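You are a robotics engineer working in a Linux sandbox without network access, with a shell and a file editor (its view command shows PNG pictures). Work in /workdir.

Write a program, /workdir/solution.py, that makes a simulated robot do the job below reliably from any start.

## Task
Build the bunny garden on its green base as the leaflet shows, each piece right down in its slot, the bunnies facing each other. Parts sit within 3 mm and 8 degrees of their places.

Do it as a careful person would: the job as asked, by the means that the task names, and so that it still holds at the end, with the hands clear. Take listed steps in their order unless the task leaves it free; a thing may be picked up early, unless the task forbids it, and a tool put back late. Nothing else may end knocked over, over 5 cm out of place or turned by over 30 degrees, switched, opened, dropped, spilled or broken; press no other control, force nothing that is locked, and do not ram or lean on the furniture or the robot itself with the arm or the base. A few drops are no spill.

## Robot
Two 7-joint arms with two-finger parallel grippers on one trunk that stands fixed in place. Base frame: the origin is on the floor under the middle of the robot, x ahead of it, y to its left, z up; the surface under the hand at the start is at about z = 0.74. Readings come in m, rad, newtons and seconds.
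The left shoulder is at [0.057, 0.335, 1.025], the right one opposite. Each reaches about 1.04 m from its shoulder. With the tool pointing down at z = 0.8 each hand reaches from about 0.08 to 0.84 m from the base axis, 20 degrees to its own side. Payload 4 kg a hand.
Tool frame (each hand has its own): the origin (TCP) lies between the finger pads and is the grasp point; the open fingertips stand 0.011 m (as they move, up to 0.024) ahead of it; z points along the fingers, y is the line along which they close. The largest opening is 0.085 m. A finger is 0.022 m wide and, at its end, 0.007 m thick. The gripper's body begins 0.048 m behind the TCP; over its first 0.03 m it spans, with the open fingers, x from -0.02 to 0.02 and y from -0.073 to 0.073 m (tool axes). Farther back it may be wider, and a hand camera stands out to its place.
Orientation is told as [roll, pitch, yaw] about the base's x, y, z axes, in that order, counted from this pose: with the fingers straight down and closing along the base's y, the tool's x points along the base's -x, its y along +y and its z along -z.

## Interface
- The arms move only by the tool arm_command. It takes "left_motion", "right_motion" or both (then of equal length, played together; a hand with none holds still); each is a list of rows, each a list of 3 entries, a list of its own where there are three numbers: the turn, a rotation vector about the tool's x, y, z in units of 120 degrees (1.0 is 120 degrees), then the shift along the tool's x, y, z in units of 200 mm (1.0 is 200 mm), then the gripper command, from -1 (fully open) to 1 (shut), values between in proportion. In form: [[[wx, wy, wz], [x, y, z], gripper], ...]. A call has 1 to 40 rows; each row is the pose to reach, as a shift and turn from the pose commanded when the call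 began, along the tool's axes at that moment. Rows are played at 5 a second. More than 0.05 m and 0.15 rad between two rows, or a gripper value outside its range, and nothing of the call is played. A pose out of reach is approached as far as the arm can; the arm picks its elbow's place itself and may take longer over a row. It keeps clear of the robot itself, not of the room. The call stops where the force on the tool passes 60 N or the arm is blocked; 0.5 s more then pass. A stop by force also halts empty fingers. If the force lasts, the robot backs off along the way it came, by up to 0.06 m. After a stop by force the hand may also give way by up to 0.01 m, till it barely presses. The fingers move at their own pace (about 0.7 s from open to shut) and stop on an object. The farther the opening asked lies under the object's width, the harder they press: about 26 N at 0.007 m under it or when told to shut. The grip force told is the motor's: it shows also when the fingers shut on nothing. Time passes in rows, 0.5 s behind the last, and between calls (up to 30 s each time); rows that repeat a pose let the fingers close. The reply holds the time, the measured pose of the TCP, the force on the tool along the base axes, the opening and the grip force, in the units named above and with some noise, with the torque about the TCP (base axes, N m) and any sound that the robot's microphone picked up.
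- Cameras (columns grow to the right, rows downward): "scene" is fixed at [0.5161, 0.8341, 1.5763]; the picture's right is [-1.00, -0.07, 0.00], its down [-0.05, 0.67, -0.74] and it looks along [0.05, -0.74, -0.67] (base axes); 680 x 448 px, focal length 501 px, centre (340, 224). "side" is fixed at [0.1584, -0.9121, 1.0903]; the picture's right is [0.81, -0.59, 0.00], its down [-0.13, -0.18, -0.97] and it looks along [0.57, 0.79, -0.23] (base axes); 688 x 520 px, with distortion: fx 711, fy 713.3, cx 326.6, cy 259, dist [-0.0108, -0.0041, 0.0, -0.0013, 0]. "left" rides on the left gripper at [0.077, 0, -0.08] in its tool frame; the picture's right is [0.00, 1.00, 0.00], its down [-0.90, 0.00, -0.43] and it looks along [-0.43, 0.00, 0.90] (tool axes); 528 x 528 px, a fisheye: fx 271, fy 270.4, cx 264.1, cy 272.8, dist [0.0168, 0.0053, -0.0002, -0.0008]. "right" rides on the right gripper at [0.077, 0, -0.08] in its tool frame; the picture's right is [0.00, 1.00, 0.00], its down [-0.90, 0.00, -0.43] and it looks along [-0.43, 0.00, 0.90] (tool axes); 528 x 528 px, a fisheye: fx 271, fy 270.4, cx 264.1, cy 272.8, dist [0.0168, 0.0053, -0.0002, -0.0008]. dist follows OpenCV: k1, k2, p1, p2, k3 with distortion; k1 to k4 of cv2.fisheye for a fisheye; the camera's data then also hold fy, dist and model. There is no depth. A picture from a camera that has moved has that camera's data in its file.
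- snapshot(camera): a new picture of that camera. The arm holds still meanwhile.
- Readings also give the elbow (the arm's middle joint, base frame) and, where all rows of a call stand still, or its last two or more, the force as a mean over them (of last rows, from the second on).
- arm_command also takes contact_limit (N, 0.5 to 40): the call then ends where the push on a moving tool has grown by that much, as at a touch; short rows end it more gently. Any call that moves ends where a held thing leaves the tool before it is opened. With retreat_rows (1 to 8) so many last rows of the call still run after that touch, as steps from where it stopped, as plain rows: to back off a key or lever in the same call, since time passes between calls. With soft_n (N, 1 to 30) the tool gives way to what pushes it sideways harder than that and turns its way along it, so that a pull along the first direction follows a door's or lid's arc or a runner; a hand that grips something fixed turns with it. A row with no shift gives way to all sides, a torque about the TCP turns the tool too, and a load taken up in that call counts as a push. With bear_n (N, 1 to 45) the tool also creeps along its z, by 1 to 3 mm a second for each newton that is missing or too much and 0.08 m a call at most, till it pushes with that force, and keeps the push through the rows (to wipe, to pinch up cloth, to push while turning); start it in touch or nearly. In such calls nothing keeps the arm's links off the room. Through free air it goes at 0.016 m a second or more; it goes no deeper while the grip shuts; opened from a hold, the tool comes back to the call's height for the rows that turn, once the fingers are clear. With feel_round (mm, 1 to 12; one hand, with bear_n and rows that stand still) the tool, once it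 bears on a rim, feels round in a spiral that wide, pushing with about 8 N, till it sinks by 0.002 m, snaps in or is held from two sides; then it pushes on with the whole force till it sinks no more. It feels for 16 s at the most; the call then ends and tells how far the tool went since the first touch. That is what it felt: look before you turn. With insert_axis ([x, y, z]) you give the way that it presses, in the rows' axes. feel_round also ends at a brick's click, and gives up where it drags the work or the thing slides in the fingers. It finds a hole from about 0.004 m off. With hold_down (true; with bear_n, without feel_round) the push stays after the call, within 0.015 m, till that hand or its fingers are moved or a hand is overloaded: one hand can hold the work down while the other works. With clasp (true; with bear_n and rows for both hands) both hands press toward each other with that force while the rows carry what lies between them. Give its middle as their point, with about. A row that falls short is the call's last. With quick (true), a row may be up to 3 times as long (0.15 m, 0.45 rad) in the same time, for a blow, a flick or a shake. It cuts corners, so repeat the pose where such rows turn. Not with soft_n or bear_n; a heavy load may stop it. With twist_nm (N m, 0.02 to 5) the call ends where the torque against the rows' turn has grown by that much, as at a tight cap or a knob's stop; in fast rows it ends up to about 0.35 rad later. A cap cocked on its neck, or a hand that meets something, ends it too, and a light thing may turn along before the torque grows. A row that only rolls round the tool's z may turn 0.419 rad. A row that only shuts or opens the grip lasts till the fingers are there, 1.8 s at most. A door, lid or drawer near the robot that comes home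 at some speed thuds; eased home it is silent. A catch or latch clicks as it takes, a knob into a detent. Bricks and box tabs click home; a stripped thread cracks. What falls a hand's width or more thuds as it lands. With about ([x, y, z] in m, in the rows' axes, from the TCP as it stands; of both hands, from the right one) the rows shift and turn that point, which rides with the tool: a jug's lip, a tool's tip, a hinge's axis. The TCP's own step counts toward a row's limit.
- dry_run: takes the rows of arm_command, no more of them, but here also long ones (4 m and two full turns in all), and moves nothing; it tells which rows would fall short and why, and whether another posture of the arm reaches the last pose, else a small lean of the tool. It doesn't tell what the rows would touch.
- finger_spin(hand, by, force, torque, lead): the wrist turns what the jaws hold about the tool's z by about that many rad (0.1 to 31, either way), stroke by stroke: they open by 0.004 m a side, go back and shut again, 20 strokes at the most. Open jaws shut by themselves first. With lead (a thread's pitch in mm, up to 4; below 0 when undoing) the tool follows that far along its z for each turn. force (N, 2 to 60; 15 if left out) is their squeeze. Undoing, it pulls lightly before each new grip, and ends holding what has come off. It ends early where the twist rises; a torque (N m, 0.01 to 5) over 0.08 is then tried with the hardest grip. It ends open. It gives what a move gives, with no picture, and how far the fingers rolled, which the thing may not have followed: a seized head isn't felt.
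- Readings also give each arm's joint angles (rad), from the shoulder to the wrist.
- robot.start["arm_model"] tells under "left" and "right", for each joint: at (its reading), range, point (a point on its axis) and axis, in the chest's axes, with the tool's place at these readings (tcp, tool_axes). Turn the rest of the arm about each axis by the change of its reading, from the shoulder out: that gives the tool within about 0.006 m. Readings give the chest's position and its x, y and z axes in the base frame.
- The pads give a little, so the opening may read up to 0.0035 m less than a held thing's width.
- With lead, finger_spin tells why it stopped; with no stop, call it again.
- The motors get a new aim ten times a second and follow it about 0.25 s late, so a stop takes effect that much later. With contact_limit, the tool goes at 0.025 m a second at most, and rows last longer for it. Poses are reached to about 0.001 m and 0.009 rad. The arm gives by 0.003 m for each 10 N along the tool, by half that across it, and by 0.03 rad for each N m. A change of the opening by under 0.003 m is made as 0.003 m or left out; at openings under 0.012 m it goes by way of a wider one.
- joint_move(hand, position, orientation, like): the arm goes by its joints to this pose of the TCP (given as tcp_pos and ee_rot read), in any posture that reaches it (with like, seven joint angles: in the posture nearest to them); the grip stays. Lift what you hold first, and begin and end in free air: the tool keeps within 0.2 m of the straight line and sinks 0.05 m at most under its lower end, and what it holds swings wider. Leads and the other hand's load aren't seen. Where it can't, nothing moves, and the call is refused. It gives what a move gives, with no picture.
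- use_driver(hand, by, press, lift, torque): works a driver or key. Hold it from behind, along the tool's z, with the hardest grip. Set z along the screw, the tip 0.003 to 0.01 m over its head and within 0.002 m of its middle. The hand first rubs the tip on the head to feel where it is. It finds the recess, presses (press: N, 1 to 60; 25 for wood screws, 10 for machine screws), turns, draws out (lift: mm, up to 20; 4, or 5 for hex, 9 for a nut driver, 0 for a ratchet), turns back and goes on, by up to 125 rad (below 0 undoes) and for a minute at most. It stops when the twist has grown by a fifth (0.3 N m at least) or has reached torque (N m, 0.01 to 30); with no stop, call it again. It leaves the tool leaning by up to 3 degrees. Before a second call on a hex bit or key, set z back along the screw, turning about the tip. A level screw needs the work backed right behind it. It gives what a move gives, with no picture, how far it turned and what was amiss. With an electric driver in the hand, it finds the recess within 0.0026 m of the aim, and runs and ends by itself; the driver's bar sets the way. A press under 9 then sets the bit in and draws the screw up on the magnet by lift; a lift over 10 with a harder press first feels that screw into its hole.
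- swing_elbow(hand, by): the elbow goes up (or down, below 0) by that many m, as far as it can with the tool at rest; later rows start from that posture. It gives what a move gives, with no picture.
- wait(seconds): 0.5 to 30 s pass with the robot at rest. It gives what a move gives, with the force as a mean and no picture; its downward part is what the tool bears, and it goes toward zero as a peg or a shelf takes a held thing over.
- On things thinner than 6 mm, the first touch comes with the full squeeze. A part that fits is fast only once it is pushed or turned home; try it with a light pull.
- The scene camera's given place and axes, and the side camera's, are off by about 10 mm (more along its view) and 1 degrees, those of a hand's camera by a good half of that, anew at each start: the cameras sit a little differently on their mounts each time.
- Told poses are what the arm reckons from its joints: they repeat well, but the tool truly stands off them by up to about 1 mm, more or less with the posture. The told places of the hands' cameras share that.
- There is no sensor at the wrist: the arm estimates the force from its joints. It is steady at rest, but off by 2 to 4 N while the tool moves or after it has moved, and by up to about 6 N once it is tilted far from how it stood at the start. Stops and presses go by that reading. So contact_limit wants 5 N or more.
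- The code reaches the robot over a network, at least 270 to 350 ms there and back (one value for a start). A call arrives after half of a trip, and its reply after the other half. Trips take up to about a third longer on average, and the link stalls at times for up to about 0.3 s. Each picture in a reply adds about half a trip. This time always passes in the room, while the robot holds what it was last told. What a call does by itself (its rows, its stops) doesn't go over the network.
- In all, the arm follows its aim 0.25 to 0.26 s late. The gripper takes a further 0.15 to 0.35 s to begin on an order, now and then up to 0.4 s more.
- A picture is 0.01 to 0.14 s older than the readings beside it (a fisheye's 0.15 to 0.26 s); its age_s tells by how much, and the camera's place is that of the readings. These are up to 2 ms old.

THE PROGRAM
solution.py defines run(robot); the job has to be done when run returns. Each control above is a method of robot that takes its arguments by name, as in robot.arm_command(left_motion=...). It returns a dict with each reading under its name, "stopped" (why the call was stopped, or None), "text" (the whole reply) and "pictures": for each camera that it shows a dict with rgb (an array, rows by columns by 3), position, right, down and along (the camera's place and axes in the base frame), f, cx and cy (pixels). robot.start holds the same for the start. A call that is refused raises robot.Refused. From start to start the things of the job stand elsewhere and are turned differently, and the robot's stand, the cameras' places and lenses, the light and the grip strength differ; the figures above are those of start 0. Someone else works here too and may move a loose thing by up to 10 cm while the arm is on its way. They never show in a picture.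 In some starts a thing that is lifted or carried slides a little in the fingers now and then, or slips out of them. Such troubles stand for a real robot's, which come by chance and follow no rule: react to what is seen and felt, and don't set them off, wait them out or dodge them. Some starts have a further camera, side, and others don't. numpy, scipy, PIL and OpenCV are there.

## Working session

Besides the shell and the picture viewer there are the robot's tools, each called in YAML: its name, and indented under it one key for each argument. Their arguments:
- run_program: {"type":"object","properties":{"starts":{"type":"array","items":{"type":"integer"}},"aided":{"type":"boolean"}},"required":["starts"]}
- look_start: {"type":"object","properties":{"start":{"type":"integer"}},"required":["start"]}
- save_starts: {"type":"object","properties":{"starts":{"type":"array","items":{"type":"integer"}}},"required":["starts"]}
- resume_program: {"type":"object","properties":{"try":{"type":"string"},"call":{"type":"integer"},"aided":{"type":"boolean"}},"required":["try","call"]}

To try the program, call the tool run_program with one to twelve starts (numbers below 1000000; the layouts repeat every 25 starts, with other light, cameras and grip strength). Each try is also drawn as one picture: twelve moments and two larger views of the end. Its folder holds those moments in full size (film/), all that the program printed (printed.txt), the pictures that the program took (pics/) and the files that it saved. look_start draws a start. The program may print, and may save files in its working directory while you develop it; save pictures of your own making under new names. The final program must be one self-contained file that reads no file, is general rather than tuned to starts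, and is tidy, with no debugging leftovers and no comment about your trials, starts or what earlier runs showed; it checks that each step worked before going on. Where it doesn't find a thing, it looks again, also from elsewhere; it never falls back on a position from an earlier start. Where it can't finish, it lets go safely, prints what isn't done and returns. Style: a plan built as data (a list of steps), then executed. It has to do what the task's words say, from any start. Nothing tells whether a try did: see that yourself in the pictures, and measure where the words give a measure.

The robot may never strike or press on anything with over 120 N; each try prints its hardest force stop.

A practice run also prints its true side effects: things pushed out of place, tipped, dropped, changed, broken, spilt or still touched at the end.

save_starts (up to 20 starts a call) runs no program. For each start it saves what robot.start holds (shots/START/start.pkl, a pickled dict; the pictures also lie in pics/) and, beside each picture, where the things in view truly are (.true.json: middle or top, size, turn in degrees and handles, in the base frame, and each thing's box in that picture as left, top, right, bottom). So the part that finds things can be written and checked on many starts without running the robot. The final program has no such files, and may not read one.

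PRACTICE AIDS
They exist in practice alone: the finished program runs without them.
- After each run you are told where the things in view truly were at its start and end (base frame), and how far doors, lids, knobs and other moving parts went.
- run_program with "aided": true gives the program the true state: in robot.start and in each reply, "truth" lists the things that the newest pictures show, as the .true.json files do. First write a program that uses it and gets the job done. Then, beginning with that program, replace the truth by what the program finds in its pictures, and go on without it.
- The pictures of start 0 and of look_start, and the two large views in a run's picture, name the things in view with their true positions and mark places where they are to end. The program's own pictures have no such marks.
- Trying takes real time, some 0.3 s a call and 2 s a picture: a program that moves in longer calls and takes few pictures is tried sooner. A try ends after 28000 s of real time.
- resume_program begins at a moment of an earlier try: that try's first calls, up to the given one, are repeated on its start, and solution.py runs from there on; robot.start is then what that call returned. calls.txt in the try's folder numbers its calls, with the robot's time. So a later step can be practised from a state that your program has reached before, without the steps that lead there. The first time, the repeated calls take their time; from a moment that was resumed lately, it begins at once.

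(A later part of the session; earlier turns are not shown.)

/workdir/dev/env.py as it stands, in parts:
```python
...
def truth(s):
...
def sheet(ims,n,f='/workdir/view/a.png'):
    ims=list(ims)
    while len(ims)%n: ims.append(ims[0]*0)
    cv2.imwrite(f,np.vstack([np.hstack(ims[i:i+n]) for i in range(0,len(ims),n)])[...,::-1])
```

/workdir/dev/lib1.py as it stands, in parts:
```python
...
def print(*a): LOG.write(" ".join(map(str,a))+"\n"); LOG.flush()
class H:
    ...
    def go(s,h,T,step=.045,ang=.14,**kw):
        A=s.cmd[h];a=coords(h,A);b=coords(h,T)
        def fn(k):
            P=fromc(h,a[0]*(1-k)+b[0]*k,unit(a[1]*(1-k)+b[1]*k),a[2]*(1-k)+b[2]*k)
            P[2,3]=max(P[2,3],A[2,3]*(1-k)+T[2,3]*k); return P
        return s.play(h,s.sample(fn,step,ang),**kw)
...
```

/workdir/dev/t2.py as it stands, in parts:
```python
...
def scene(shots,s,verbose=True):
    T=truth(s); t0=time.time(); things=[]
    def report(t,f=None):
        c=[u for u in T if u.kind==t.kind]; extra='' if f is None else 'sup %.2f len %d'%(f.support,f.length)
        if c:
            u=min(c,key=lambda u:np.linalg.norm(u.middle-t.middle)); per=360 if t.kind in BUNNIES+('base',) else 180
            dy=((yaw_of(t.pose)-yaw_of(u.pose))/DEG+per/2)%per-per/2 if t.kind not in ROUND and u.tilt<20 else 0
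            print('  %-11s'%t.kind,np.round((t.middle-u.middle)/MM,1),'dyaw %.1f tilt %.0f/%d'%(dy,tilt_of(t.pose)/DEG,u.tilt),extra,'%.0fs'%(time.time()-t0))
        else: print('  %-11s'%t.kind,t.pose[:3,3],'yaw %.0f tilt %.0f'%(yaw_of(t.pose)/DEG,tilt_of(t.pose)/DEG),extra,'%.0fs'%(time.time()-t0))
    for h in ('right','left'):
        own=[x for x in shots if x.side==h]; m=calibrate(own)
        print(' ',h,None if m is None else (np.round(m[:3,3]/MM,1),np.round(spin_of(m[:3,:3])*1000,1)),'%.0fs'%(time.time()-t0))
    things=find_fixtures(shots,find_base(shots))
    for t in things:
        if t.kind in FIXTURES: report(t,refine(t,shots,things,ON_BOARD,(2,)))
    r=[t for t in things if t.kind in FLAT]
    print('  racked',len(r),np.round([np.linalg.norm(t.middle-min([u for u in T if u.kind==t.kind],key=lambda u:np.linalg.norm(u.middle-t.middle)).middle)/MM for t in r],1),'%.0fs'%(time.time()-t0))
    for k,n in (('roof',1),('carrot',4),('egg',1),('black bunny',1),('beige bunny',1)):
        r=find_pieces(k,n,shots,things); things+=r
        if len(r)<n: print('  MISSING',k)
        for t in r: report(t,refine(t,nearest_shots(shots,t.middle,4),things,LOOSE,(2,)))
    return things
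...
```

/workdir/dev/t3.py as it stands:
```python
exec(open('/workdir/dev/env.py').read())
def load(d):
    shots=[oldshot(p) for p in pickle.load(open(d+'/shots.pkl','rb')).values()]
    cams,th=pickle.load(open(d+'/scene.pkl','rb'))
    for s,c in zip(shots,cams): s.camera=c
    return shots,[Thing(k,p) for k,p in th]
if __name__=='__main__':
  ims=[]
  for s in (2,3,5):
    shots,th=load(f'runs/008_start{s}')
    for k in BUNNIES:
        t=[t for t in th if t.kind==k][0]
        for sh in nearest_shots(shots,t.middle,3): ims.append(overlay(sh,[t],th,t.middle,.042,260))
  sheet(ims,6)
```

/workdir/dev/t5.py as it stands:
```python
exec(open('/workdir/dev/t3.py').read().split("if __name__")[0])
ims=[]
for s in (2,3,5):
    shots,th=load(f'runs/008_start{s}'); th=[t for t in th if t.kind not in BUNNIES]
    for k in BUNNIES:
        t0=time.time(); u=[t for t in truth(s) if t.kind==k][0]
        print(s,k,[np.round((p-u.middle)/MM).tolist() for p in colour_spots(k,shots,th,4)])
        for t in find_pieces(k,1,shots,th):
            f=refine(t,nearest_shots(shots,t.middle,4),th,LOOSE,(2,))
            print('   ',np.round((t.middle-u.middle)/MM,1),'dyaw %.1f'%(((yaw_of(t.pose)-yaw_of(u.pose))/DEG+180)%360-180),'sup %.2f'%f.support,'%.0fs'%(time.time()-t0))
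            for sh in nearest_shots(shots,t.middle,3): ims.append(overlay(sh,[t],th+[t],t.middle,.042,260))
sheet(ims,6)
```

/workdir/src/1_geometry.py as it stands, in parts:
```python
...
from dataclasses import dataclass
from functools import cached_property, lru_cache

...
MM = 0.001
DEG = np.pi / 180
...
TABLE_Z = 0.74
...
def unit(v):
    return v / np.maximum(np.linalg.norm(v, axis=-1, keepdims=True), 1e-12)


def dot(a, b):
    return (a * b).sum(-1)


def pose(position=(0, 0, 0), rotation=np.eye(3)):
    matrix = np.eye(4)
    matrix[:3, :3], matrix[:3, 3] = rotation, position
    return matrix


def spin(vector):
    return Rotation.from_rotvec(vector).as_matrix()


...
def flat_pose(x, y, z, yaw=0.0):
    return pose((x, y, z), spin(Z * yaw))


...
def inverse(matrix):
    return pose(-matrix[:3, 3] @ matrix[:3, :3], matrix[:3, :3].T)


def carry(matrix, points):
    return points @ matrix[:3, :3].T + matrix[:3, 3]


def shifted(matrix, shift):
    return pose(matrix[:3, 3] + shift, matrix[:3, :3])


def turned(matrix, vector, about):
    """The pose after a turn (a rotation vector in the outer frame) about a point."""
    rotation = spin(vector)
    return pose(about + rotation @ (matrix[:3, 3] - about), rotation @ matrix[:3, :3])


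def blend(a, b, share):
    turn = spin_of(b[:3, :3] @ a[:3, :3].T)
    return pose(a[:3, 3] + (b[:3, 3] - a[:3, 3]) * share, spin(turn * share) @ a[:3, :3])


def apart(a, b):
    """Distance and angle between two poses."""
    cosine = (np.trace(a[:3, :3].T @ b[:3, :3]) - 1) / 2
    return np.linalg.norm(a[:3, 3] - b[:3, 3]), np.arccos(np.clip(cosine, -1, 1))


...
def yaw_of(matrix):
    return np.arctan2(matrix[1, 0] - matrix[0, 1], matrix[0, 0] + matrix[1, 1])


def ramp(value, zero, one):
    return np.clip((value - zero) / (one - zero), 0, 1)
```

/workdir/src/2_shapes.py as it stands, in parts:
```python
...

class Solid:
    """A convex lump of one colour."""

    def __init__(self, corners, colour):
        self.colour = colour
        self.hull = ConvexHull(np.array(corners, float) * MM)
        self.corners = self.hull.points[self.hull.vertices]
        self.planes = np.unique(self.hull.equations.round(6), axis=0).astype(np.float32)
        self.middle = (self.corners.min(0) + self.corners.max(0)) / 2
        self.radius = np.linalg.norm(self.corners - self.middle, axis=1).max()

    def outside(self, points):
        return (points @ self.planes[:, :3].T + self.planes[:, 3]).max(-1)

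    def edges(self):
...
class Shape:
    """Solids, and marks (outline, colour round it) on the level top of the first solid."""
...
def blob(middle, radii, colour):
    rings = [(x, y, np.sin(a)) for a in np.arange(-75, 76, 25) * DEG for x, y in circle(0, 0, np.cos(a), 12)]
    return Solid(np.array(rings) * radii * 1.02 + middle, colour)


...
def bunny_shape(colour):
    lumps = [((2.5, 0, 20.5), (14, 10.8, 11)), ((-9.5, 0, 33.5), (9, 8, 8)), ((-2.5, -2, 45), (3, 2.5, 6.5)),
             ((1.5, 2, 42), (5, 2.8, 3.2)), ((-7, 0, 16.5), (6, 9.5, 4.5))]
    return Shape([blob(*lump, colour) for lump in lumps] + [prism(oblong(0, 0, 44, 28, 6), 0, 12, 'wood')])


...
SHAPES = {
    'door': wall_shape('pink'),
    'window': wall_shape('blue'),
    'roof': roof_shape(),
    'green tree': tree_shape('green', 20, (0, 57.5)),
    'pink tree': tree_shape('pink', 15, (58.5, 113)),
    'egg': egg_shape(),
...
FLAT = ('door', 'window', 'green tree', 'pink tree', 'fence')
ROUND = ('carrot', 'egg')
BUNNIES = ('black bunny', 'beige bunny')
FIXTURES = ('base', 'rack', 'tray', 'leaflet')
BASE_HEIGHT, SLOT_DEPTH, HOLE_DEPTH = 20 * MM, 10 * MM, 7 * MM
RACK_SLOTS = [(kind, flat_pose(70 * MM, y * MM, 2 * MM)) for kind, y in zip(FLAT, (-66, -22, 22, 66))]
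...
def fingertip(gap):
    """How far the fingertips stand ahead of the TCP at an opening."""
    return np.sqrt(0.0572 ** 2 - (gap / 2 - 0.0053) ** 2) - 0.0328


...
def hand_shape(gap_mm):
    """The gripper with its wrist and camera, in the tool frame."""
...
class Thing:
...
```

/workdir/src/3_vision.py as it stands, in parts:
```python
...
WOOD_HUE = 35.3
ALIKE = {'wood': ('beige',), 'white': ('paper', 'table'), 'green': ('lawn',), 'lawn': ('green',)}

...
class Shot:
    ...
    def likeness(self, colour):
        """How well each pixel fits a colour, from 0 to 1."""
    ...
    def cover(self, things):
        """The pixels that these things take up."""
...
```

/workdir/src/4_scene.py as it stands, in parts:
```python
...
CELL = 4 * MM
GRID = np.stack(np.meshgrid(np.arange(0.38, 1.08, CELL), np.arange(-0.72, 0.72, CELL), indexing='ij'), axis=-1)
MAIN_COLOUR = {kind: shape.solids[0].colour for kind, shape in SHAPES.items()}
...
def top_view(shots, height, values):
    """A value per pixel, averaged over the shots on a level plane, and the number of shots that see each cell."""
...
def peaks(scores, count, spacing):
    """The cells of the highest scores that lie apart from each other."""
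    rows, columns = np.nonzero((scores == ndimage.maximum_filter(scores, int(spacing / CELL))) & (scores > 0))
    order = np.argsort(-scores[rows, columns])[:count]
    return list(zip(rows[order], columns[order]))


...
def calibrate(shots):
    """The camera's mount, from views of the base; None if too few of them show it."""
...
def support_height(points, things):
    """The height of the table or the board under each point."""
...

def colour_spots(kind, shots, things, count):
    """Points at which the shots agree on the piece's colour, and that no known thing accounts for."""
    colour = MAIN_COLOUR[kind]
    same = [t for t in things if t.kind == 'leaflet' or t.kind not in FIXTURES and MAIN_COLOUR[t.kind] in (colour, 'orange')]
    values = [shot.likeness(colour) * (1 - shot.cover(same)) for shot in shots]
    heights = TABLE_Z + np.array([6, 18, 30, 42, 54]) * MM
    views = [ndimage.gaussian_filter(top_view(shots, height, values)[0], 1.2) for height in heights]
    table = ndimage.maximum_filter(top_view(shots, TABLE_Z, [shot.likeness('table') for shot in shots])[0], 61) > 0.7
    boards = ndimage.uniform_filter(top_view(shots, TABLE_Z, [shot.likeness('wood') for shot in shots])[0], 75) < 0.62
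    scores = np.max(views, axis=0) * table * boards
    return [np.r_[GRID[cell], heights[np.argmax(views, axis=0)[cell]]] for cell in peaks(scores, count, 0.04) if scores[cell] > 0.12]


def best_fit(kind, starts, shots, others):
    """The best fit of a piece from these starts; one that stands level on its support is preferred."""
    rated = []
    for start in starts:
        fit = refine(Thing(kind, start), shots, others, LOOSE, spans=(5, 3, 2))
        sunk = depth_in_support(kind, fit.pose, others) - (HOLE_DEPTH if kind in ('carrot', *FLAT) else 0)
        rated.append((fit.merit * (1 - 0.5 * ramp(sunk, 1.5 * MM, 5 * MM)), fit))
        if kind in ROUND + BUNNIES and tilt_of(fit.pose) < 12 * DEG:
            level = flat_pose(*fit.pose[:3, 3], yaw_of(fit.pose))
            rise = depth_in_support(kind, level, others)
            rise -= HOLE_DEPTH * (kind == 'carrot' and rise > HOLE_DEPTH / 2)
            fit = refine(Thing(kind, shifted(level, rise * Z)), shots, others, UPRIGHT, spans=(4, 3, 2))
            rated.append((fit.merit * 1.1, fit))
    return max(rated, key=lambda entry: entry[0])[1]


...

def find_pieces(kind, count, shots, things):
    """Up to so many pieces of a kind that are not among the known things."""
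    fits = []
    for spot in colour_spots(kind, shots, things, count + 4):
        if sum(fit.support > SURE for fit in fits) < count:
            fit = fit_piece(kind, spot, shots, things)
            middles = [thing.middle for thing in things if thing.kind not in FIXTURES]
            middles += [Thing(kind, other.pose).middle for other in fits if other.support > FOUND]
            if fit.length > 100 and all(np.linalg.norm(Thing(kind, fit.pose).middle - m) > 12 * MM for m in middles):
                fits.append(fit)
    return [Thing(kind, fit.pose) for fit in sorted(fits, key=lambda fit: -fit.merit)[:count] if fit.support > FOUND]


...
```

View /workdir/view/a.png

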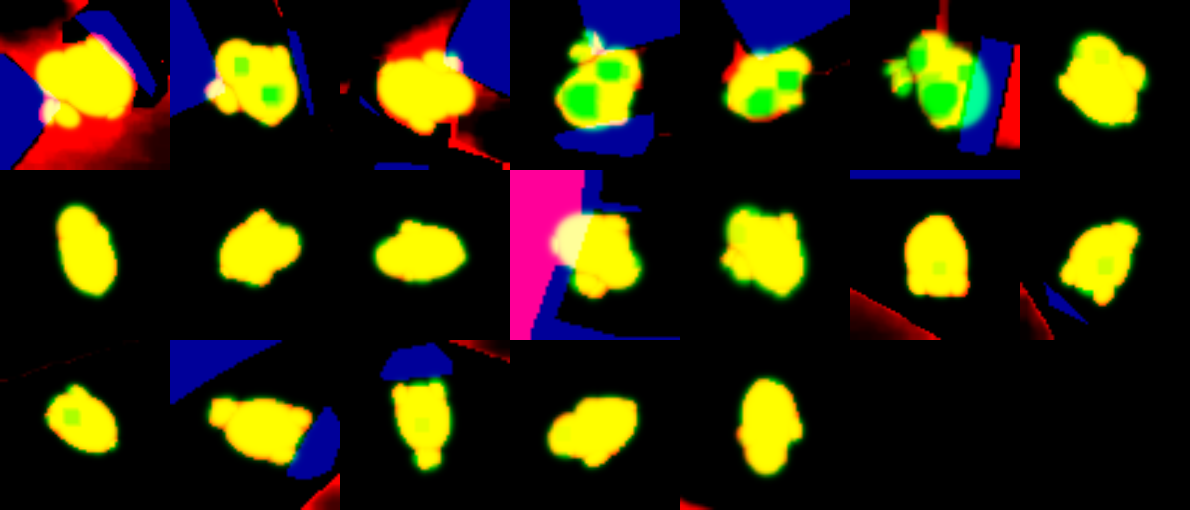

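```bash
cd /workdir && python3 - <<'E'
s=open('src/2_shapes.py').read()
a=s.index("    lumps = [((2.5"); b=s.index("    return Shape([blob(*lump")
s=s[:a]+'''    lumps = [((2, 0, 20.7), (14.5, 10.8, 11.5)), ((-9.3, 0, 32.8), (9.2, 8, 8.4)), ((-2.3, -1.7, 44.7), (3, 2.8, 6)),
             ((2, 0.5, 41.3), (5.7, 4.2, 3.8)), ((-7, 6.7, 15.4), (6, 3.8, 4.2)), ((-7, -6.7, 15.4), (6, 3.8, 4.2))]
'''+s[b:]
open('src/2_shapes.py','w').write(s)
s=open('src/3_vision.py').read()
s=s.replace("ALIKE = {'wood': ('beige',),","ALIKE = {'wood': ('beige',), 'black': ('table',),")
open('src/3_vision.py','w').write(s)
s=open('src/4_scene.py').read()
a=s.index('def colour_spots'); b=s.index('def best_fit')
s=s[:a]+'''def table_area(shots):
    """How far inside the table's outline each cell lies."""
    view, _ = top_view(shots, TABLE_Z, [shot.likeness('table') for shot in shots])
    patches, count = ndimage.label(ndimage.binary_opening(view > 0.6, np.ones((7, 7))))
    sizes = ndimage.sum(patches > 0, patches, range(count + 1))
    cells = np.argwhere(sizes[patches] >= 0.2 * sizes.max())[:, ::-1].astype(np.int32)
    area = cv2.fillConvexPoly(np.zeros(view.shape, np.uint8), cv2.convexHull(cells), 1)
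    return ndimage.distance_transform_edt(np.pad(area, 1))[1:-1, 1:-1] * CELL


def colour_spots(kind, shots, things, area, count):
    """Points at which the shots agree on the piece's colour, and that no known thing accounts for."""
    colour = MAIN_COLOUR[kind]
    same = [t for t in things if t.kind == 'leaflet' or t.kind not in FIXTURES and MAIN_COLOUR[t.kind] in (colour, 'orange')]
    values = [shot.likeness(colour) * (1 - shot.cover(same)) for shot in shots]
    heights = TABLE_Z + np.array([6, 18, 30, 42, 54]) * MM
    views = [ndimage.gaussian_filter(top_view(shots, height, values)[0], 1.2) for height in heights]
    scores = np.max(views, axis=0)
    scores = (scores - 0.7 * ndimage.uniform_filter(scores, 31)) * (area > 0)
    return [np.r_[GRID[cell], heights[np.argmax(views, axis=0)[cell]]] for cell in peaks(scores, count, 0.04) if scores[cell] > 0.1]


'''+s[b:]
s=s.replace("def find_pieces(kind, count, shots, things):","def find_pieces(kind, count, shots, things, area):").replace("colour_spots(kind, shots, things, count + 4)","colour_spots(kind, shots, things, area, count + 3)")
open('src/4_scene.py','w').write(s)
s=open('dev/t5.py').read()
s=s.replace("colour_spots(k,shots,th,4)","colour_spots(k,shots,th,area,4)").replace("find_pieces(k,1,shots,th)","find_pieces(k,1,shots,th,area)")
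s=s.replace("    for k in BUNNIES:","""    area=table_area(shots); v=np.dstack([top_view(shots,TABLE_Z,[x.image[...,c] for x in shots])[0] for c in range(3)])*150; v[(area>0)&(area<.006)]=(255,0,0); tops.append(np.clip(v,0,255).astype(np.uint8)[::-1,::-1])
    for k in BUNNIES:""").replace("ims=[]","ims=[];tops=[]").replace("sheet(ims,6)","sheet([cv2.resize(t,None,fx=1.4,fy=1.4) for t in tops],3)")
open('dev/t5.py','w').write(s)
s=open('dev/t2.py').read()
s=s.replace("find_pieces(k,n,shots,things)","find_pieces(k,n,shots,things,table_area(shots))")
open('dev/t2.py','w').write(s)
E
python3 dev/t5.py
```

```text
2 black bunny [[7.0, 1.0, -5.0], [151.0, -183.0, -17.0], [279.0, -483.0, -17.0], [311.0, -463.0, 31.0]]
    [-0.1 -0.6 -0.7] dyaw -0.6 sup 0.41 5s
2 beige bunny [[-5.0, 0.0, -5.0], [-197.0, 656.0, 19.0], [-241.0, -408.0, 19.0], [-197.0, 624.0, 19.0]]
    [-0.3 -1.3 -0.6] dyaw -1.2 sup 0.50 4s
3 black bunny [[2.0, 2.0, -5.0], [-2.0, -166.0, -29.0], [322.0, -70.0, -5.0], [-218.0, 474.0, 19.0]]
    [ 0.8 -0.2 -0.6] dyaw 2.3 sup 0.60 2s
3 beige bunny [[2.0, 7.0, 7.0], [-174.0, 795.0, 19.0], [2.0, 847.0, -17.0], [-210.0, -249.0, 19.0]]
    [-0.2  0.4  2. ] dyaw -0.4 sup 0.51 2s
5 black bunny [[4.0, -4.0, -5.0], [56.0, 400.0, -5.0], [-76.0, 132.0, -17.0], [-100.0, 212.0, -5.0]]
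    [ 1.   1.2 -0.7] dyaw 4.8 sup 0.54 2s
5 beige bunny [[-5.0, -3.0, 7.0], [-153.0, 801.0, 19.0], [11.0, 833.0, 19.0], [-253.0, -259.0, -5.0]]
    [ 0.1  0.1 -0.7] dyaw 1.7 sup 0.49 5s
```

View /workdir/view/a.png

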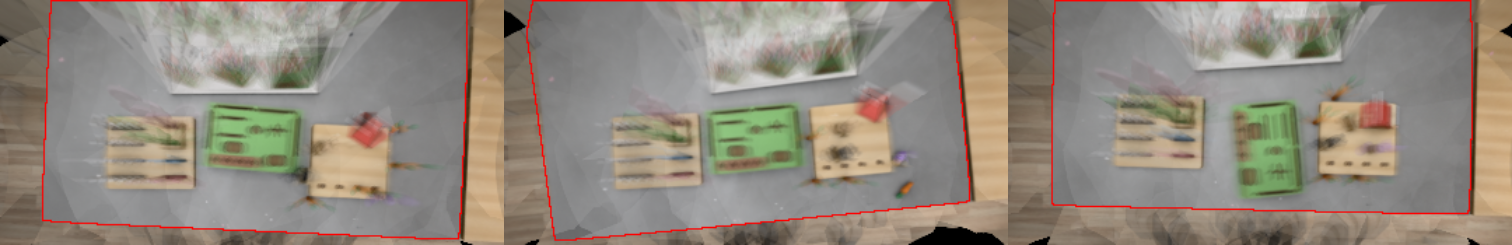

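```bash
cd /workdir
python3 - <<'E'
s=open('/workdir/src/2_shapes.py').read()
s=s.replace("""        self.middle = (self.corners.min(0) + self.corners.max(0)) / 2
        self.radius = np.linalg.norm(self.corners - self.middle, axis=1).max()

    def outside(self, points):
        return (points""","""        self.middle, self.half, self.radius = bounds(self.corners)

    def outside(self, points):
        return (points""")
s=s.replace("""        self.middle = (self.corners.min(0) + self.corners.max(0)) / 2
        self.radius = np.linalg.norm(self.corners - self.middle, axis=1).max()

    def outside(self, points):
        return np.min([solid.outside(points) for solid in self.solids], axis=0)
""","""        self.middle, self.half, self.radius = bounds(self.corners)

    def outside(self, points):
        return np.min([solid.outside(points) for solid in self.solids], axis=0)

    def nearest(self, points, limit):
        \"\"\"How near the points come to the shape, up to a limit.\"\"\"
        points = points[np.all(np.abs(points - self.middle) < self.half + limit, axis=1)]
        for solid in self.solids if len(points) else ():
            near = np.all(np.abs(points - solid.middle) < solid.half + max(limit, 0), axis=1)
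            limit = solid.outside(points[near]).min(initial=limit)
        return limit

    @cached_property
    def wires(self):
        return np.vstack([solid.wires for solid in self.solids])
""")
s=s.replace("""class Solid:
""","""def bounds(corners):
    \"\"\"The middle and half the size of the box round these points, and the radius of the ball.\"\"\"
    middle = (corners.min(0) + corners.max(0)) / 2
    return middle, np.ptp(corners, axis=0) / 2, np.linalg.norm(corners - middle, axis=1).max()


class Solid:
""")
open('/workdir/src/2_shapes.py','w').write(s)
E
cat > src/5_planner.py <<'E'


# ---------------------------------------------------------------- reach

SIDES = {'right': -1, 'left': 1}
SHOULDER = np.array([0.06, 0.33, 1.0248])
UPPER_ARM, FOREARM, HAND_LENGTH, REACH = 0.4208, 0.3143, 0.3095, 0.729
TRAVEL_Z = TABLE_Z + 0.14


def shoulder_of(side):
    return SHOULDER * (1, SIDES[side], 1)


def wrist_of(tool):
    return tool[..., :3, 3] - HAND_LENGTH * tool[..., :3, 2]


def reach_of(side, tool):
    return np.linalg.norm(wrist_of(tool) - shoulder_of(side), axis=-1)


def forearm_of(side, wrist):
    """The way the forearm points, with the elbow high and a little outward."""
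    line = wrist - shoulder_of(side)
    length = np.minimum(np.linalg.norm(line, axis=-1, keepdims=True), REACH)
    along = (UPPER_ARM ** 2 - FOREARM ** 2 + length ** 2) / (2 * length)
    way = unit(line)
    up = unit(Z - way * way[..., 2:])
    elbow = along * way + np.sqrt(UPPER_ARM ** 2 - along ** 2) * (0.94 * up + 0.34 * SIDES[side] * np.cross(up, way))
    return unit(line - elbow)


def wrist_angles(side, tool):
    """The wrist's bend and its roll, which is 0 with the camera on the outer side."""
    forearm = forearm_of(side, wrist_of(tool))
    x, y, z = (dot(forearm, tool[..., :3, k]) for k in range(3))
    return np.arccos(np.clip(z, -1, 1)), np.arctan2(-y, x)


def strain(side, tool):
    """The cost of holding the tool at a pose; endless where the arm can't."""
    reach, (bend, roll) = reach_of(side, tool), wrist_angles(side, tool)
    fine = (reach < REACH) & (reach > 0.33) & (bend > 0.45) & (bend < 1.95) & (np.abs(roll) < 2.55) & (tool[..., 2, 2] < -0.2)
    cost = 1.5 * ramp(reach, 0.69, REACH) ** 2 + 1.5 * ramp(np.abs(roll), 1.5, 2.55) ** 2 + 1.5 * ramp(bend, 0.9, 0.45) ** 2
    return np.where(fine, cost + ramp(bend, 1.7, 1.95), np.inf)


def within_reach(side, tool):
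    """The pose, leaned about the TCP as far as the arm needs."""
    for _ in range(3):
        excess = reach_of(side, tool) - REACH
        if excess > 0:
            axis = np.cross(unit(wrist_of(tool) - shoulder_of(side)), tool[:3, 2])
            tool = turned(tool, -axis * excess / HAND_LENGTH / (axis @ axis), tool[:3, 3])
    return tool


def leaning_tool(position, heading, lean, roll=0.0):
    """A tool that points down, leaned toward a heading; with no roll the camera is on that side."""
    return pose(position, spin(Z * heading) @ spin(-Y * lean) @ np.diag([1.0, -1, -1]) @ spin(Z * roll))


def sampled(path, step, angle):
    """Poses along a path (a function of 0 to 1) that lie no farther apart than this."""
    count = 1
    while True:
        poses = [path(share) for share in np.linspace(0, 1, count + 1)]
        excess = max(max(np.array(apart(a, b)) / (step, angle)) for a, b in zip(poses, poses[1:]))
        if excess <= 1 or count > 150:
            return poses[1:]
        count = int(np.ceil(count * min(excess, 8)))


def lowest_point(tool, load):
    """The height of the lowest point of the hand and of its load, a thing in the tool frame."""
    corners = hand_shape(20).corners
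    return carry(tool, corners if load is None else np.vstack([corners, carry(load.pose, load.shape.corners)]))[:, 2].min()


def raised(side, tool, load=None):
    """The pose straight above at which the hand passes over everything."""
    for _ in range(3):
        tool = within_reach(side, shifted(tool, max(TRAVEL_Z - lowest_point(tool, load), 0) * Z))
    return tool


def crossing(side, start, end, load):
    """A path between two raised poses that keeps the wrist's roll within its range."""
    rolls = [wrist_angles(side, tool)[1] for tool in (start, end)]

    def path(share):
        wrist = wrist_of(start) + share * (wrist_of(end) - wrist_of(start))
        z = unit(start[:3, 2] + share * (end[:3, 2] - start[:3, 2]))
        y = unit(np.cross(z, forearm_of(side, wrist)))
        tool = pose(wrist + HAND_LENGTH * z, np.c_[np.cross(y, z), y, z] @ spin(Z * np.interp(share, (0, 1), rolls)))
        return raised(side, tool, load)

    return path


def route(side, start, end, load=None):
    """Poses up from the start, across, and down to the end."""
    first, last = raised(side, start, load), raised(side, end, load)
    legs = [(lambda share: within_reach(side, blend(start, first, share)), 0.03), (crossing(side, first, last, load), 0.045),
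            (lambda share: within_reach(side, blend(last, end, share)), 0.025)]
    return [tool for path, step in legs for tool in sampled(path, step, 0.14)]


# ---------------------------------------------------------------- grasps

@dataclass(eq=False)
class Grasp:
    tool: np.ndarray
    width: float
    cost: float


def spots(*entries):
    """Grip spots (along, height, cost) and their mirror images."""
    return [(side * along, height, cost) for along, height, cost in entries for side in ((1, -1) if along else (1,))]


# Closing axis, width, spots, and how far the fingertips go past a spot; None sets the pads' lowest corner on it.
WALL_GRIPS = [(Y, 6, spots((0, 55, 0), (0, 63, 0.4), (15, 48, 0.1), (20, 36, 0.2)), (11,))]
TREE_GRIPS = [(Y, 6, spots((0, 96, 0), (19, 76, 0.1), (23, 76, 0.3), (22, 60, 0.2)), (11,))]
BUNNY_GRIPS = [(Y, 28, spots((0, 4, 0), (0, 3, 0)), (None,)), (X, 44, spots((0, 4, 0.5), (0, 3, 0.5)), (None,))]
GRIPS = {
    'door': WALL_GRIPS, 'window': WALL_GRIPS, 'green tree': TREE_GRIPS, 'pink tree': TREE_GRIPS,
    'black bunny': BUNNY_GRIPS, 'beige bunny': BUNNY_GRIPS,
    'fence': [(Y, 6, spots((0, 40, 0), (21, 40, 0.2), (38, 38, 0.5), (0, 47, 0.5), (21, 47, 0.7), (40, 46, 1)), (9,))],
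    'roof': [(X, 12, spots((0, 1.5, 0), (14, 1.5, 0.4)), (None,))],
    'carrot': [(Y, 18, spots((0, 29, 0), (3.5, 30, 0.8)), (11, 7, 5))],
    'egg': [(Y, 25.8, spots((0, 27, 0), (3.5, 28, 0.8)), (10, 7))],
}
PAD = 11 * MM


@lru_cache(maxsize=None)
def grasps_of(kind):
    """The grasps of a piece: tool poses in its frame that leave room for the piece itself."""
    grasps = []
    for axis, width, places, depths in GRIPS[kind]:
        hand = hand_shape(round(width + 3))
        for lean, (along, height, cost), depth in product(np.arange(-90, 91, 7.5) * DEG, places, depths):
            ahead = spin(axis * lean) @ -Z
            tip = (along * np.cross(axis, Z) + height * Z) * MM
            if depth is None:
                tip += PAD * (np.abs(np.sin(lean)) * Z + ahead * (1, 1, 0))
            else:
                tip, cost = tip + depth * MM * ahead, cost + 0.12 * (depths[0] - depth)
            for y in (axis, -axis):
                tool = pose(tip - fingertip(width * MM) * ahead, np.c_[np.cross(y, ahead), y, ahead])
                if hand.nearest(carry(inverse(tool), SHAPES[kind].cloud), 2 * MM) > MM:
                    grasps.append(Grasp(tool, width * MM, cost + lean ** 2 * (2 if kind in BUNNIES else 0.8)))
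    return grasps


def symmetries(kind):
    """Turns about its upright axis after which a piece looks the same."""
    count = 24 if kind in ROUND else 1 if kind in BUNNIES else 2
    return np.array([flat_pose(0, 0, 0, 2 * np.pi * k / count) for k in range(count)])


class Obstacles:
    """Tells how much room a hand has among the things; boards count for less, the leaflet for more."""

    AMPLE = 10 * MM

    def __init__(self, things):
        self.points = [(thing, carry(thing.pose, thing.shape.wires if thing.kind in FIXTURES else thing.shape.cloud))
                       for thing in things]

    def room(self, tools, gap):
        hand = hand_shape(round(gap / MM))
        wires = np.vstack([carry(tool, hand.wires) for tool in tools])
        room = min(self.AMPLE, 3 * (wires[:, 2].min() - TABLE_Z))
        low, high = wires.min(0), wires.max(0)
        for thing, points in self.points:
            scale = 0.5 if thing.kind == 'leaflet' else 3 if thing.kind in FIXTURES else 1
            points = points[np.all((points > low - room / scale) & (points < high + room / scale), axis=1)]
            if len(points) and room > 0:
                room = scale * hand.nearest(np.vstack([carry(inverse(tool), points) for tool in tools]), room / scale)
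            if thing.kind in FIXTURES and room > 0:
                room = scale * thing.shape.nearest(carry(inverse(thing.pose), wires), room / scale)
        return room

    def cost(self, tools, gap):
        room = self.room(tools, gap)
        return 5 * (1 - room / self.AMPLE) ** 3 if room > 1.5 * MM else np.inf


@dataclass(eq=False)
class Contact:
    """Where a hand takes or leaves a piece, and the way by which its open fingers come or go."""
    tool: np.ndarray
    opening: float
    away: np.ndarray
    cost: float


STAND_OFF = 35 * MM


def contact_at(side, tool, width, obstacles, margins):
    """The best opening and way in or out for a tool pose; margins are (room per side, cost)."""
    best = Contact(tool, width, Z, np.inf)
    if obstacles.cost([tool], width + 2 * margins[-1][0]) < np.inf:
        for (margin, cost), away in product(margins, (-tool[:3, 2], Z)):
            if cost < best.cost:
                outside = within_reach(side, shifted(tool, STAND_OFF * away))
                above = raised(side, outside)
                tools = [blend(tool, outside, s) for s in np.linspace(0, 1, 6)]
                tools += [blend(outside, above, s) for s in np.linspace(0, 1, 8)[1:]]
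                cost += obstacles.cost(tools, width + 2 * margin) + (0.05 if away is Z else 0)
                best = min(best, Contact(tool, width + 2 * margin, away, cost), key=lambda contact: contact.cost)
    return best


def carrying_cost(side, tool, grasp, kind, obstacles):
    """The cost of the upright part of the way, with the piece in the hand."""
    above = raised(side, tool, Thing(kind, inverse(grasp.tool)))
    return obstacles.cost([blend(tool, above, share) for share in np.linspace(0, 1, 12)[1:]], grasp.width) / 2


PICK_MARGINS, DROP_MARGINS = ((6 * MM, 0), (3.5 * MM, 0.7)), ((4.5 * MM, 0), (3.2 * MM, 0.3))


class Ends:
    """The ways in which grasps can take a piece, or leave it, at some poses (pose, cost)."""

    def __init__(self, kind, options, things, leaving):
        self.kind, self.things, self.leaving, self.obstacles = kind, things, leaving, Obstacles(things)
        self.poses = np.array([place @ turn for place, _ in options for turn in symmetries(kind)])
        self.costs = np.repeat([cost for _, cost in options], len(symmetries(kind)))
        self.known = {}

    def estimates(self, side, grasps):
        """Costs for each grasp and pose, as far as they can be told without a look at the obstacles."""
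        tools = self.poses[None] @ np.array([grasp.tool for grasp in grasps])[:, None]
        costs = strain(side, tools) + self.costs + 6 * tools[..., 2, 1] ** 2
        if self.leaving:
            over = tools.copy()
            over[..., 2, 3] += HOVER[self.kind]
            costs[reach_of(side, over) > REACH] = np.inf
        return costs

    def contact(self, side, grasp, index):
        tool, cost = self.poses[index] @ grasp.tool, 0
        if self.leaving:
            tips = carry(tool, hand_shape(round(grasp.width / MM)).corners[:16])
            rise = max((support_height(tips, self.things) - tips[:, 2]).max() + 0.8 * MM, 0)
            tool, cost = shifted(tool, rise * Z), np.inf if rise > 8 * MM else 0.1 * rise / MM
        if cost == np.inf:
            return Contact(tool, grasp.width, Z, cost)
        contact = contact_at(side, tool, grasp.width, self.obstacles, DROP_MARGINS if self.leaving else PICK_MARGINS)
        if contact.cost < np.inf:
            contact.cost += cost + carrying_cost(side, tool, grasp, self.kind, self.obstacles)
        return contact

    def best(self, side, grasp, estimates, limit):
        """The cheapest contact for a grasp under a limit of cost, and the piece's pose for it."""
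        best = None, None
        for index in np.argsort(estimates):
            if estimates[index] >= limit:
                break
            contact = self.contact(side, grasp, index)
            contact.cost += estimates[index]
            if contact.cost < limit:
                best, limit = (contact, self.poses[index]), contact.cost - 0.1
        return best


# How far above its seat a piece is lined up.
HOVER = dict.fromkeys(GRIPS, SLOT_DEPTH + 6 * MM) | {'roof': 14 * MM, 'pink tree': 118 * MM}


@dataclass(eq=False)
class Transfer:
    side: str
    piece: Thing
    grasp: Grasp
    source: np.ndarray
    pick: Contact
    goal: np.ndarray
    drop: Contact
    cost: float


def plan_transfer(piece, goals, things, limit=25.0, allowed=lambda transfer: True):
    """The cheapest way to move a piece to one of the goals (pose, cost) with one grasp, if there is any."""
    others = [thing for thing in things if thing is not piece]
    grasps = grasps_of(piece.kind)
    picks, drops = Ends(piece.kind, [(piece.pose, 0)], others, False), Ends(piece.kind, goals, others, True)
    options = [(grasp.cost + first.min() + second.min(), side, grasp, first, second) for side in SIDES
               for grasp, first, second in zip(grasps, picks.estimates(side, grasps), drops.estimates(side, grasps))]
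    best = None
    for estimate, side, grasp, first, second in sorted(options, key=lambda option: option[0]):
        if estimate >= limit:
            break
        pick, source = picks.best(side, grasp, first, limit - grasp.cost - second.min())
        drop, goal = drops.best(side, grasp, second, limit - grasp.cost - pick.cost) if pick else (None, None)
        if drop:
            transfer = Transfer(side, piece, grasp, source, pick, goal, drop, grasp.cost + pick.cost + drop.cost)
            if allowed(transfer):
                best, limit = transfer, transfer.cost - 0.2
    return best
E
sed -i 's/^from functools import cached_property, lru_cache/from functools import cached_property, lru_cache\nfrom itertools import product/' src/1_geometry.py
cat > src/7_job.py <<'E'


# ---------------------------------------------------------------- the job

@dataclass(eq=False)
class Step:
    """A piece to be set into its seat, a pose in the frame of the base."""
    name: str
    kind: str
    seat: np.ndarray


def seat(x, y, yaw=0, height=0):
    return flat_pose(x * MM, y * MM, BASE_HEIGHT - SLOT_DEPTH + height * MM, yaw * DEG)


def make_plan():
    """The steps of the leaflet in their order."""
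    steps = [Step('door wall', 'door', seat(-58, 1)), Step('window wall', 'window', seat(-58, 47)),
             Step('roof', 'roof', seat(-58, 24, height=80)),
             Step('green tree', 'green tree', seat(62, 25)), Step('pink tree', 'pink tree', seat(62, 25, 90)),
             Step('egg', 'egg', seat(6, 21)),
             Step('black bunny', 'black bunny', seat(-50, -30, 180)), Step('beige bunny', 'beige bunny', seat(68, -55))]
    fences = {'back left': (-55, 75), 'back right': (55, 75), 'left': (-116, 11, 90), 'right': (116, 11, 90)}
    steps += [Step(f'{where} fence', 'fence', seat(*place)) for where, place in fences.items()]
    return steps + [Step(f'carrot {k + 1}', 'carrot', seat(x, -65)) for k, x in enumerate((-90, -57, -24, 9))]
E
cat > dev/p1.py <<'E'
exec(open('/workdir/dev/env.py').read())
def layout(s):
    th=truth(s); base=[t for t in th if t.kind=='base'][0]
    f=[t for t in th if t.kind in FLAT]; d=[t for t in th if t.kind=='door'][0]
    yaw=yaw_of(d.pose); yaw=yaw if np.sin(yaw)<0 else yaw+np.pi
    th.append(Thing('rack',flat_pose(*d.pose[:2,3],.742,yaw)@inverse(RACK_SLOTS[0][1])))
    x=max(carry(base.pose,base.shape.corners)[:,0].max()+.035,base.pose[0,3]+.14)
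    th.append(Thing('leaflet',flat_pose(x,base.pose[1,3],.745,yaw+np.pi/2)))
    return th,base
if __name__=='__main__':
  for s in map(int,sys.argv[1:]):
    th,base=layout(s); t0=time.time(); out=[]; placed=[]
    for st in make_plan():
        goal=base.pose@st.seat; c=[t for t in th if t.kind==st.kind and t not in placed]; best=None
        for p in c: best=plan_transfer(p,[(goal,0)],th,best.cost-.2 if best else 25) or best
        if best: p=best.piece; out.append('%s%.0f'%(best.side[0],best.cost))
        elif c: p=c[0]; out.append('['+st.name+']')
        else: p=Thing(st.kind,goal); th.append(p); out.append('-')
        p.pose=goal; placed.append(p)
    print(s,' '.join(out),'%.0fs'%(time.time()-t0),flush=True)
E
(timeout 500 python3 dev/p1.py 0 1 2 3 > /tmp/a.txt 2>&1 & timeout 500 python3 dev/p1.py 4 5 11 > /tmp/b.txt 2>&1; wait); cat /tmp/a.txt /tmp/b.txt
```

```text
0 l0 l5 r0 l1 [pink tree] - [black bunny] r3 [back left fence] l1 [left fence] [right fence] l0 r2 r0 r0 138s
1 l0 [window wall] r0 l0 l1 - r2 r2 [back left fence] r1 l1 l1 r0 r2 r0 r1 215s
2 l0 r3 r0 l0 l1 - r3 r2 [back left fence] r1 l1 l1 l0 r2 r0 r0 140s
4 l0 r3 r1 l0 l1 - r2 r3 [back left fence] l1 l1 l0 l0 l2 r0 r0 167s
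5 l0 r3 r0 l0 l1 - [black bunny] r1 [back left fence] l1 l1 l1 l0 r2 l0 r1 181s
11 r0 r5 r0 r1 l4 - r1 [beige bunny] [back left fence] [back right fence] l1 [right fence] r0 r2 r0 r0 98s
```

```bash
cd /workdir && python3 - <<'E'
s=open('src/5_planner.py').read()
a=s.index('class Obstacles'); b=s.index('@dataclass(eq=False)\nclass Contact')
s=s[:a]+'''AMPLE, LEAST = 10 * MM, 1.5 * MM
FIELD_CORNER, FIELD_SIZE = np.array([-70, 0, -215]), np.array([185, 95, 252])


@lru_cache(maxsize=None)
def hand_field(gap_mm):
    """The distance from the hand in tenths of a millimetre, on a millimetre grid over one half of it."""
    field = np.full(FIELD_SIZE, 100, np.int8)
    for solid in hand_shape(gap_mm).solids:
        low, high = (np.clip((solid.middle + sign * (solid.half + AMPLE)) / MM - FIELD_CORNER, 1 - Y, FIELD_SIZE - 1)
                     for sign in (-1, 1))
        box = tuple(slice(int(a), int(b)) for a, b in zip(low, high))
        x, y, z = (np.float32(cells + corner) for cells, corner in zip(np.ogrid[box], FIELD_CORNER))
        distance = reduce(np.maximum, (a * x + b * y + c * z + d / MM for a, b, c, d in solid.planes))
        field[box] = np.minimum(field[box], np.clip(10 * distance, -100, 100))
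    return field


class Obstacles:
    """Tells how much room a hand has among the things; a board may be nearer, the leaflet not so near."""

    def __init__(self, things):
        self.fixtures = [thing for thing in things if thing.kind in FIXTURES]
        self.clouds = [(thing.middle, thing.shape.radius, 3 if thing.kind in FIXTURES else 1,
                        carry(thing.pose, thing.shape.wires if thing.kind in FIXTURES else thing.shape.cloud))
                       for thing in things if thing.kind != 'leaflet']

    def room(self, tools, gap):
        hand, field = hand_shape(round(gap / MM)), hand_field(round(gap / MM))
        turns, places = tools[:, :3, :3], tools[:, None, :3, 3]
        wires = (hand.wires @ turns.swapaxes(1, 2) + places).reshape(-1, 3)
        room = min(AMPLE, 3 * (wires[:, 2].min() - TABLE_Z))
        for thing in self.fixtures:
            scale = 0.5 if thing.kind == 'leaflet' else 3
            near = wires if thing.kind == 'leaflet' else wires[wires[:, 2] < TABLE_Z + BASE_HEIGHT + AMPLE]
            if room > 0 and len(near):
                room = scale * thing.shape.nearest(carry(inverse(thing.pose), near), room / scale)
        low = wires[wires[:, 2] < max(TRAVEL_Z, wires[:, 2].min() + MM)]
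        for middle, radius, scale, points in self.clouds:
            if room > 0 and dot(low - middle, low - middle).min() < (radius + 2 * AMPLE) ** 2:
                local = ((points - places) @ turns).reshape(-1, 3) / MM
                local[:, 1] = np.abs(local[:, 1])
                cells = np.ravel_multi_index((local - FIELD_CORNER + 0.5).astype(int).T, FIELD_SIZE, mode='clip')
                room = min(room, scale * 0.1 * MM * field.take(cells).min())
        return room

    def cost(self, tools, gap):
        room = self.room(np.array(tools), gap)
        return 5 * (1 - room / AMPLE) ** 3 if room > LEAST else np.inf


'''+s[b:]
a=s.index('def contact_at'); b=s.index('# How far above its seat')
s=s[:a]+'''PICK_MARGINS, DROP_MARGINS = ((6 * MM, 0), (3.5 * MM, 0.7)), ((4.5 * MM, 0), (3 * MM, 0.3))


class Ends:
    """The ways in which the grasps of a piece can take it, or leave it, at some poses (pose, cost)."""

    def __init__(self, kind, options, things, leaving):
        self.kind, self.things, self.leaving, self.obstacles = kind, things, leaving, Obstacles(things)
        self.margins = DROP_MARGINS if leaving else PICK_MARGINS
        self.poses = np.array([place @ turn for place, _ in options for turn in symmetries(kind)])
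        self.costs = np.repeat([cost for _, cost in options], len(symmetries(kind)))
        self.tried = {}

    def estimates(self, side, grasps):
        """Costs for each grasp and pose, as far as they can be told without a look at the obstacles."""
        tools = self.poses[None] @ np.array([grasp.tool for grasp in grasps])[:, None]
        costs = strain(side, tools) + self.costs + 6 * tools[..., 2, 1] ** 2
        if self.leaving:
            tools[..., 2, 3] += HOVER[self.kind]
            costs[reach_of(side, tools) > REACH] = np.inf
        return costs

    def at(self, grasp, index):
        """The tool's pose, lifted where the fingertips would touch down first, its cost, and that of the room there."""
        if (grasp, index) not in self.tried:
            tool, rise = self.poses[index] @ grasp.tool, 0
            if self.leaving:
                tips = carry(tool, hand_shape(round(grasp.width / MM)).corners[:32])
                rise = max((support_height(tips, self.things) - tips[:, 2]).max() + 0.8 * MM, 0)
            tool = shifted(tool, rise * Z)
            tight = self.obstacles.cost([tool], grasp.width + 2 * self.margins[-1][0]) if rise < 8 * MM else np.inf
            self.tried[grasp, index] = tool, 0.1 * rise / MM, tight
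        return self.tried[grasp, index]

    def contact(self, side, grasp, tool, cost):
        """The best opening and way in or out, counting the upright part of the way with the piece in the hand."""
        cost += self.obstacles.cost(np.linspace(tool, raised(side, tool, Thing(self.kind, inverse(grasp.tool))), 12), grasp.width) / 2
        best = Contact(tool, grasp.width, Z, np.inf)
        for (margin, extra), away in product(self.margins, (-tool[:3, 2], Z)):
            if cost + extra + 0.1 < best.cost:
                outside = within_reach(side, shifted(tool, STAND_OFF * away))
                tools = [*np.linspace(tool, outside, 6), *np.linspace(outside, raised(side, outside), 8)[1:]]
                total = cost + extra + self.obstacles.cost(tools, grasp.width + 2 * margin)
                best = Contact(tool, grasp.width + 2 * margin, away, total) if total < best.cost else best
        return best

    def floor(self, grasp, estimates, limit):
        """A cost that no contact with this grasp stays under."""
        for index in np.argsort(estimates):
            if estimates[index] >= limit - 0.2:
                break
            limit = min(limit, estimates[index] + sum(self.at(grasp, index)[1:]))
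        return limit

    def best(self, side, grasp, estimates, limit):
        """The cheapest contact for a grasp under a limit of cost, and the piece's pose for it."""
        best = None, None
        for index in np.argsort(estimates):
            if estimates[index] >= limit:
                break
            tool, cost, tight = self.at(grasp, index)
            if estimates[index] + cost + tight < limit:
                contact = self.contact(side, grasp, tool, estimates[index] + cost)
                if contact.cost < limit:
                    best, limit = (contact, self.poses[index]), contact.cost - 0.2
        return best


'''+s[b:]
s=s.replace("""        pick, source = picks.best(side, grasp, first, limit - grasp.cost - second.min())
""","""        floor = drops.floor(grasp, second, limit - grasp.cost - first.min())
        pick, source = picks.best(side, grasp, first, limit - grasp.cost - floor - 0.01)
""")
s=s.replace("(15, 48, 0.1), (20, 36, 0.2))","(15, 48, 0.1), (22, 40, 0.2), (28, 42, 0.6), (30, 30, 0.6))")
s=s.replace("(19, 76, 0.1), (23, 76, 0.3), (22, 60, 0.2))","(19, 78, 0.1), (25, 76, 0.3), (24, 60, 0.3), (31, 70, 0.8))")
s=s.replace("(0, 47, 0.5), (21, 47, 0.7), (40, 46, 1))","(0, 47, 0.5), (21, 47, 0.7), (46, 44, 1), (51, 40, 1.3))")
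open('src/5_planner.py','w').write(s)
s=open('src/1_geometry.py').read()
s=s.replace("lru_cache\n","lru_cache, reduce\n")
open('src/1_geometry.py','w').write(s)
E
(timeout 500 python3 dev/p1.py 0 1 2 3 > /tmp/a.txt 2>&1 & timeout 500 python3 -m cProfile -s tottime dev/p1.py 4 5 11 > /tmp/b.txt 2>&1; wait); cat /tmp/a.txt; head -22 /tmp/b.txt | cut -c1-150
```

```text
0 l0 l3 r0 l1 [pink tree] - [black bunny] r4 l5 l1 [left fence] [right fence] l0 r2 r1 r0 9s
1 r0 r4 r0 l0 l1 - r3 r3 r5 r1 l1 l1 r0 l2 r0 r1 13s
2 l0 r2 r0 l0 l1 - r3 r3 [back left fence] r1 l1 l1 l0 l2 r0 r0 10s
3 l0 r2 r0 l0 l1 - r4 r3 l8 l1 l1 l0 l0 l2 r0 r7 13s
4 r0 r2 r1 l0 l1 - r3 r4 l8 l1 l1 l0 r0 l2 r0 r0 17s
5 l0 r2 r0 l0 l1 - [black bunny] r3 l5 l1 l1 l1 l0 r2 r0 r2 10s
11 r0 r3 r0 r1 l2 - r3 [beige bunny] [back left fence] [back right fence] l1 [right fence] r0 r3 r0 r0 9s
         14045152 function calls (14027131 primitive calls) in 37.465 seconds

   Ordered by: internal time

   ncalls  tottime  percall  cumtime  percall filename:lineno(function)
    33257   14.927    0.000   27.338    0.001 5_planner.py:192(room)
  1629734    7.957    0.000    7.957    0.000 {method 'reduce' of 'numpy.ufunc' objects}
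    73375    2.155    0.000    4.584    0.000 2_shapes.py:69(nearest)
   144495    1.397    0.000    1.397    0.000 {method 'take' of 'numpy.ndarray' objects}
   176329    1.107    0.000    1.107    0.000 1_geometry.py:58(carry)
   121433    1.041    0.000    1.465    0.000 _index_tricks_impl.py:344(__getitem__)
    29440    0.711    0.000    3.931    0.000 4_scene.py:122(support_height)
   172768    0.704    0.000    1.256    0.000 2_shapes.py:20(outside)
   165716    0.544    0.000    0.544    0.000 {method 'astype' of 'numpy.ndarray' objects}
   356524    0.479    0.000    5.113    0.000 1_geometry.py:29(dot)
   132952    0.349    0.000    0.789    0.000 1_geometry.py:54(inverse)
   179750    0.282    0.000    0.397    0.000 _twodim_base_impl.py:176(eye)
   779365    0.269    0.000    1.458    0.000 {method 'min' of 'numpy.ndarray' objects}
    36410    0.249    0.000   21.272    0.001 5_planner.py:250(at)
```

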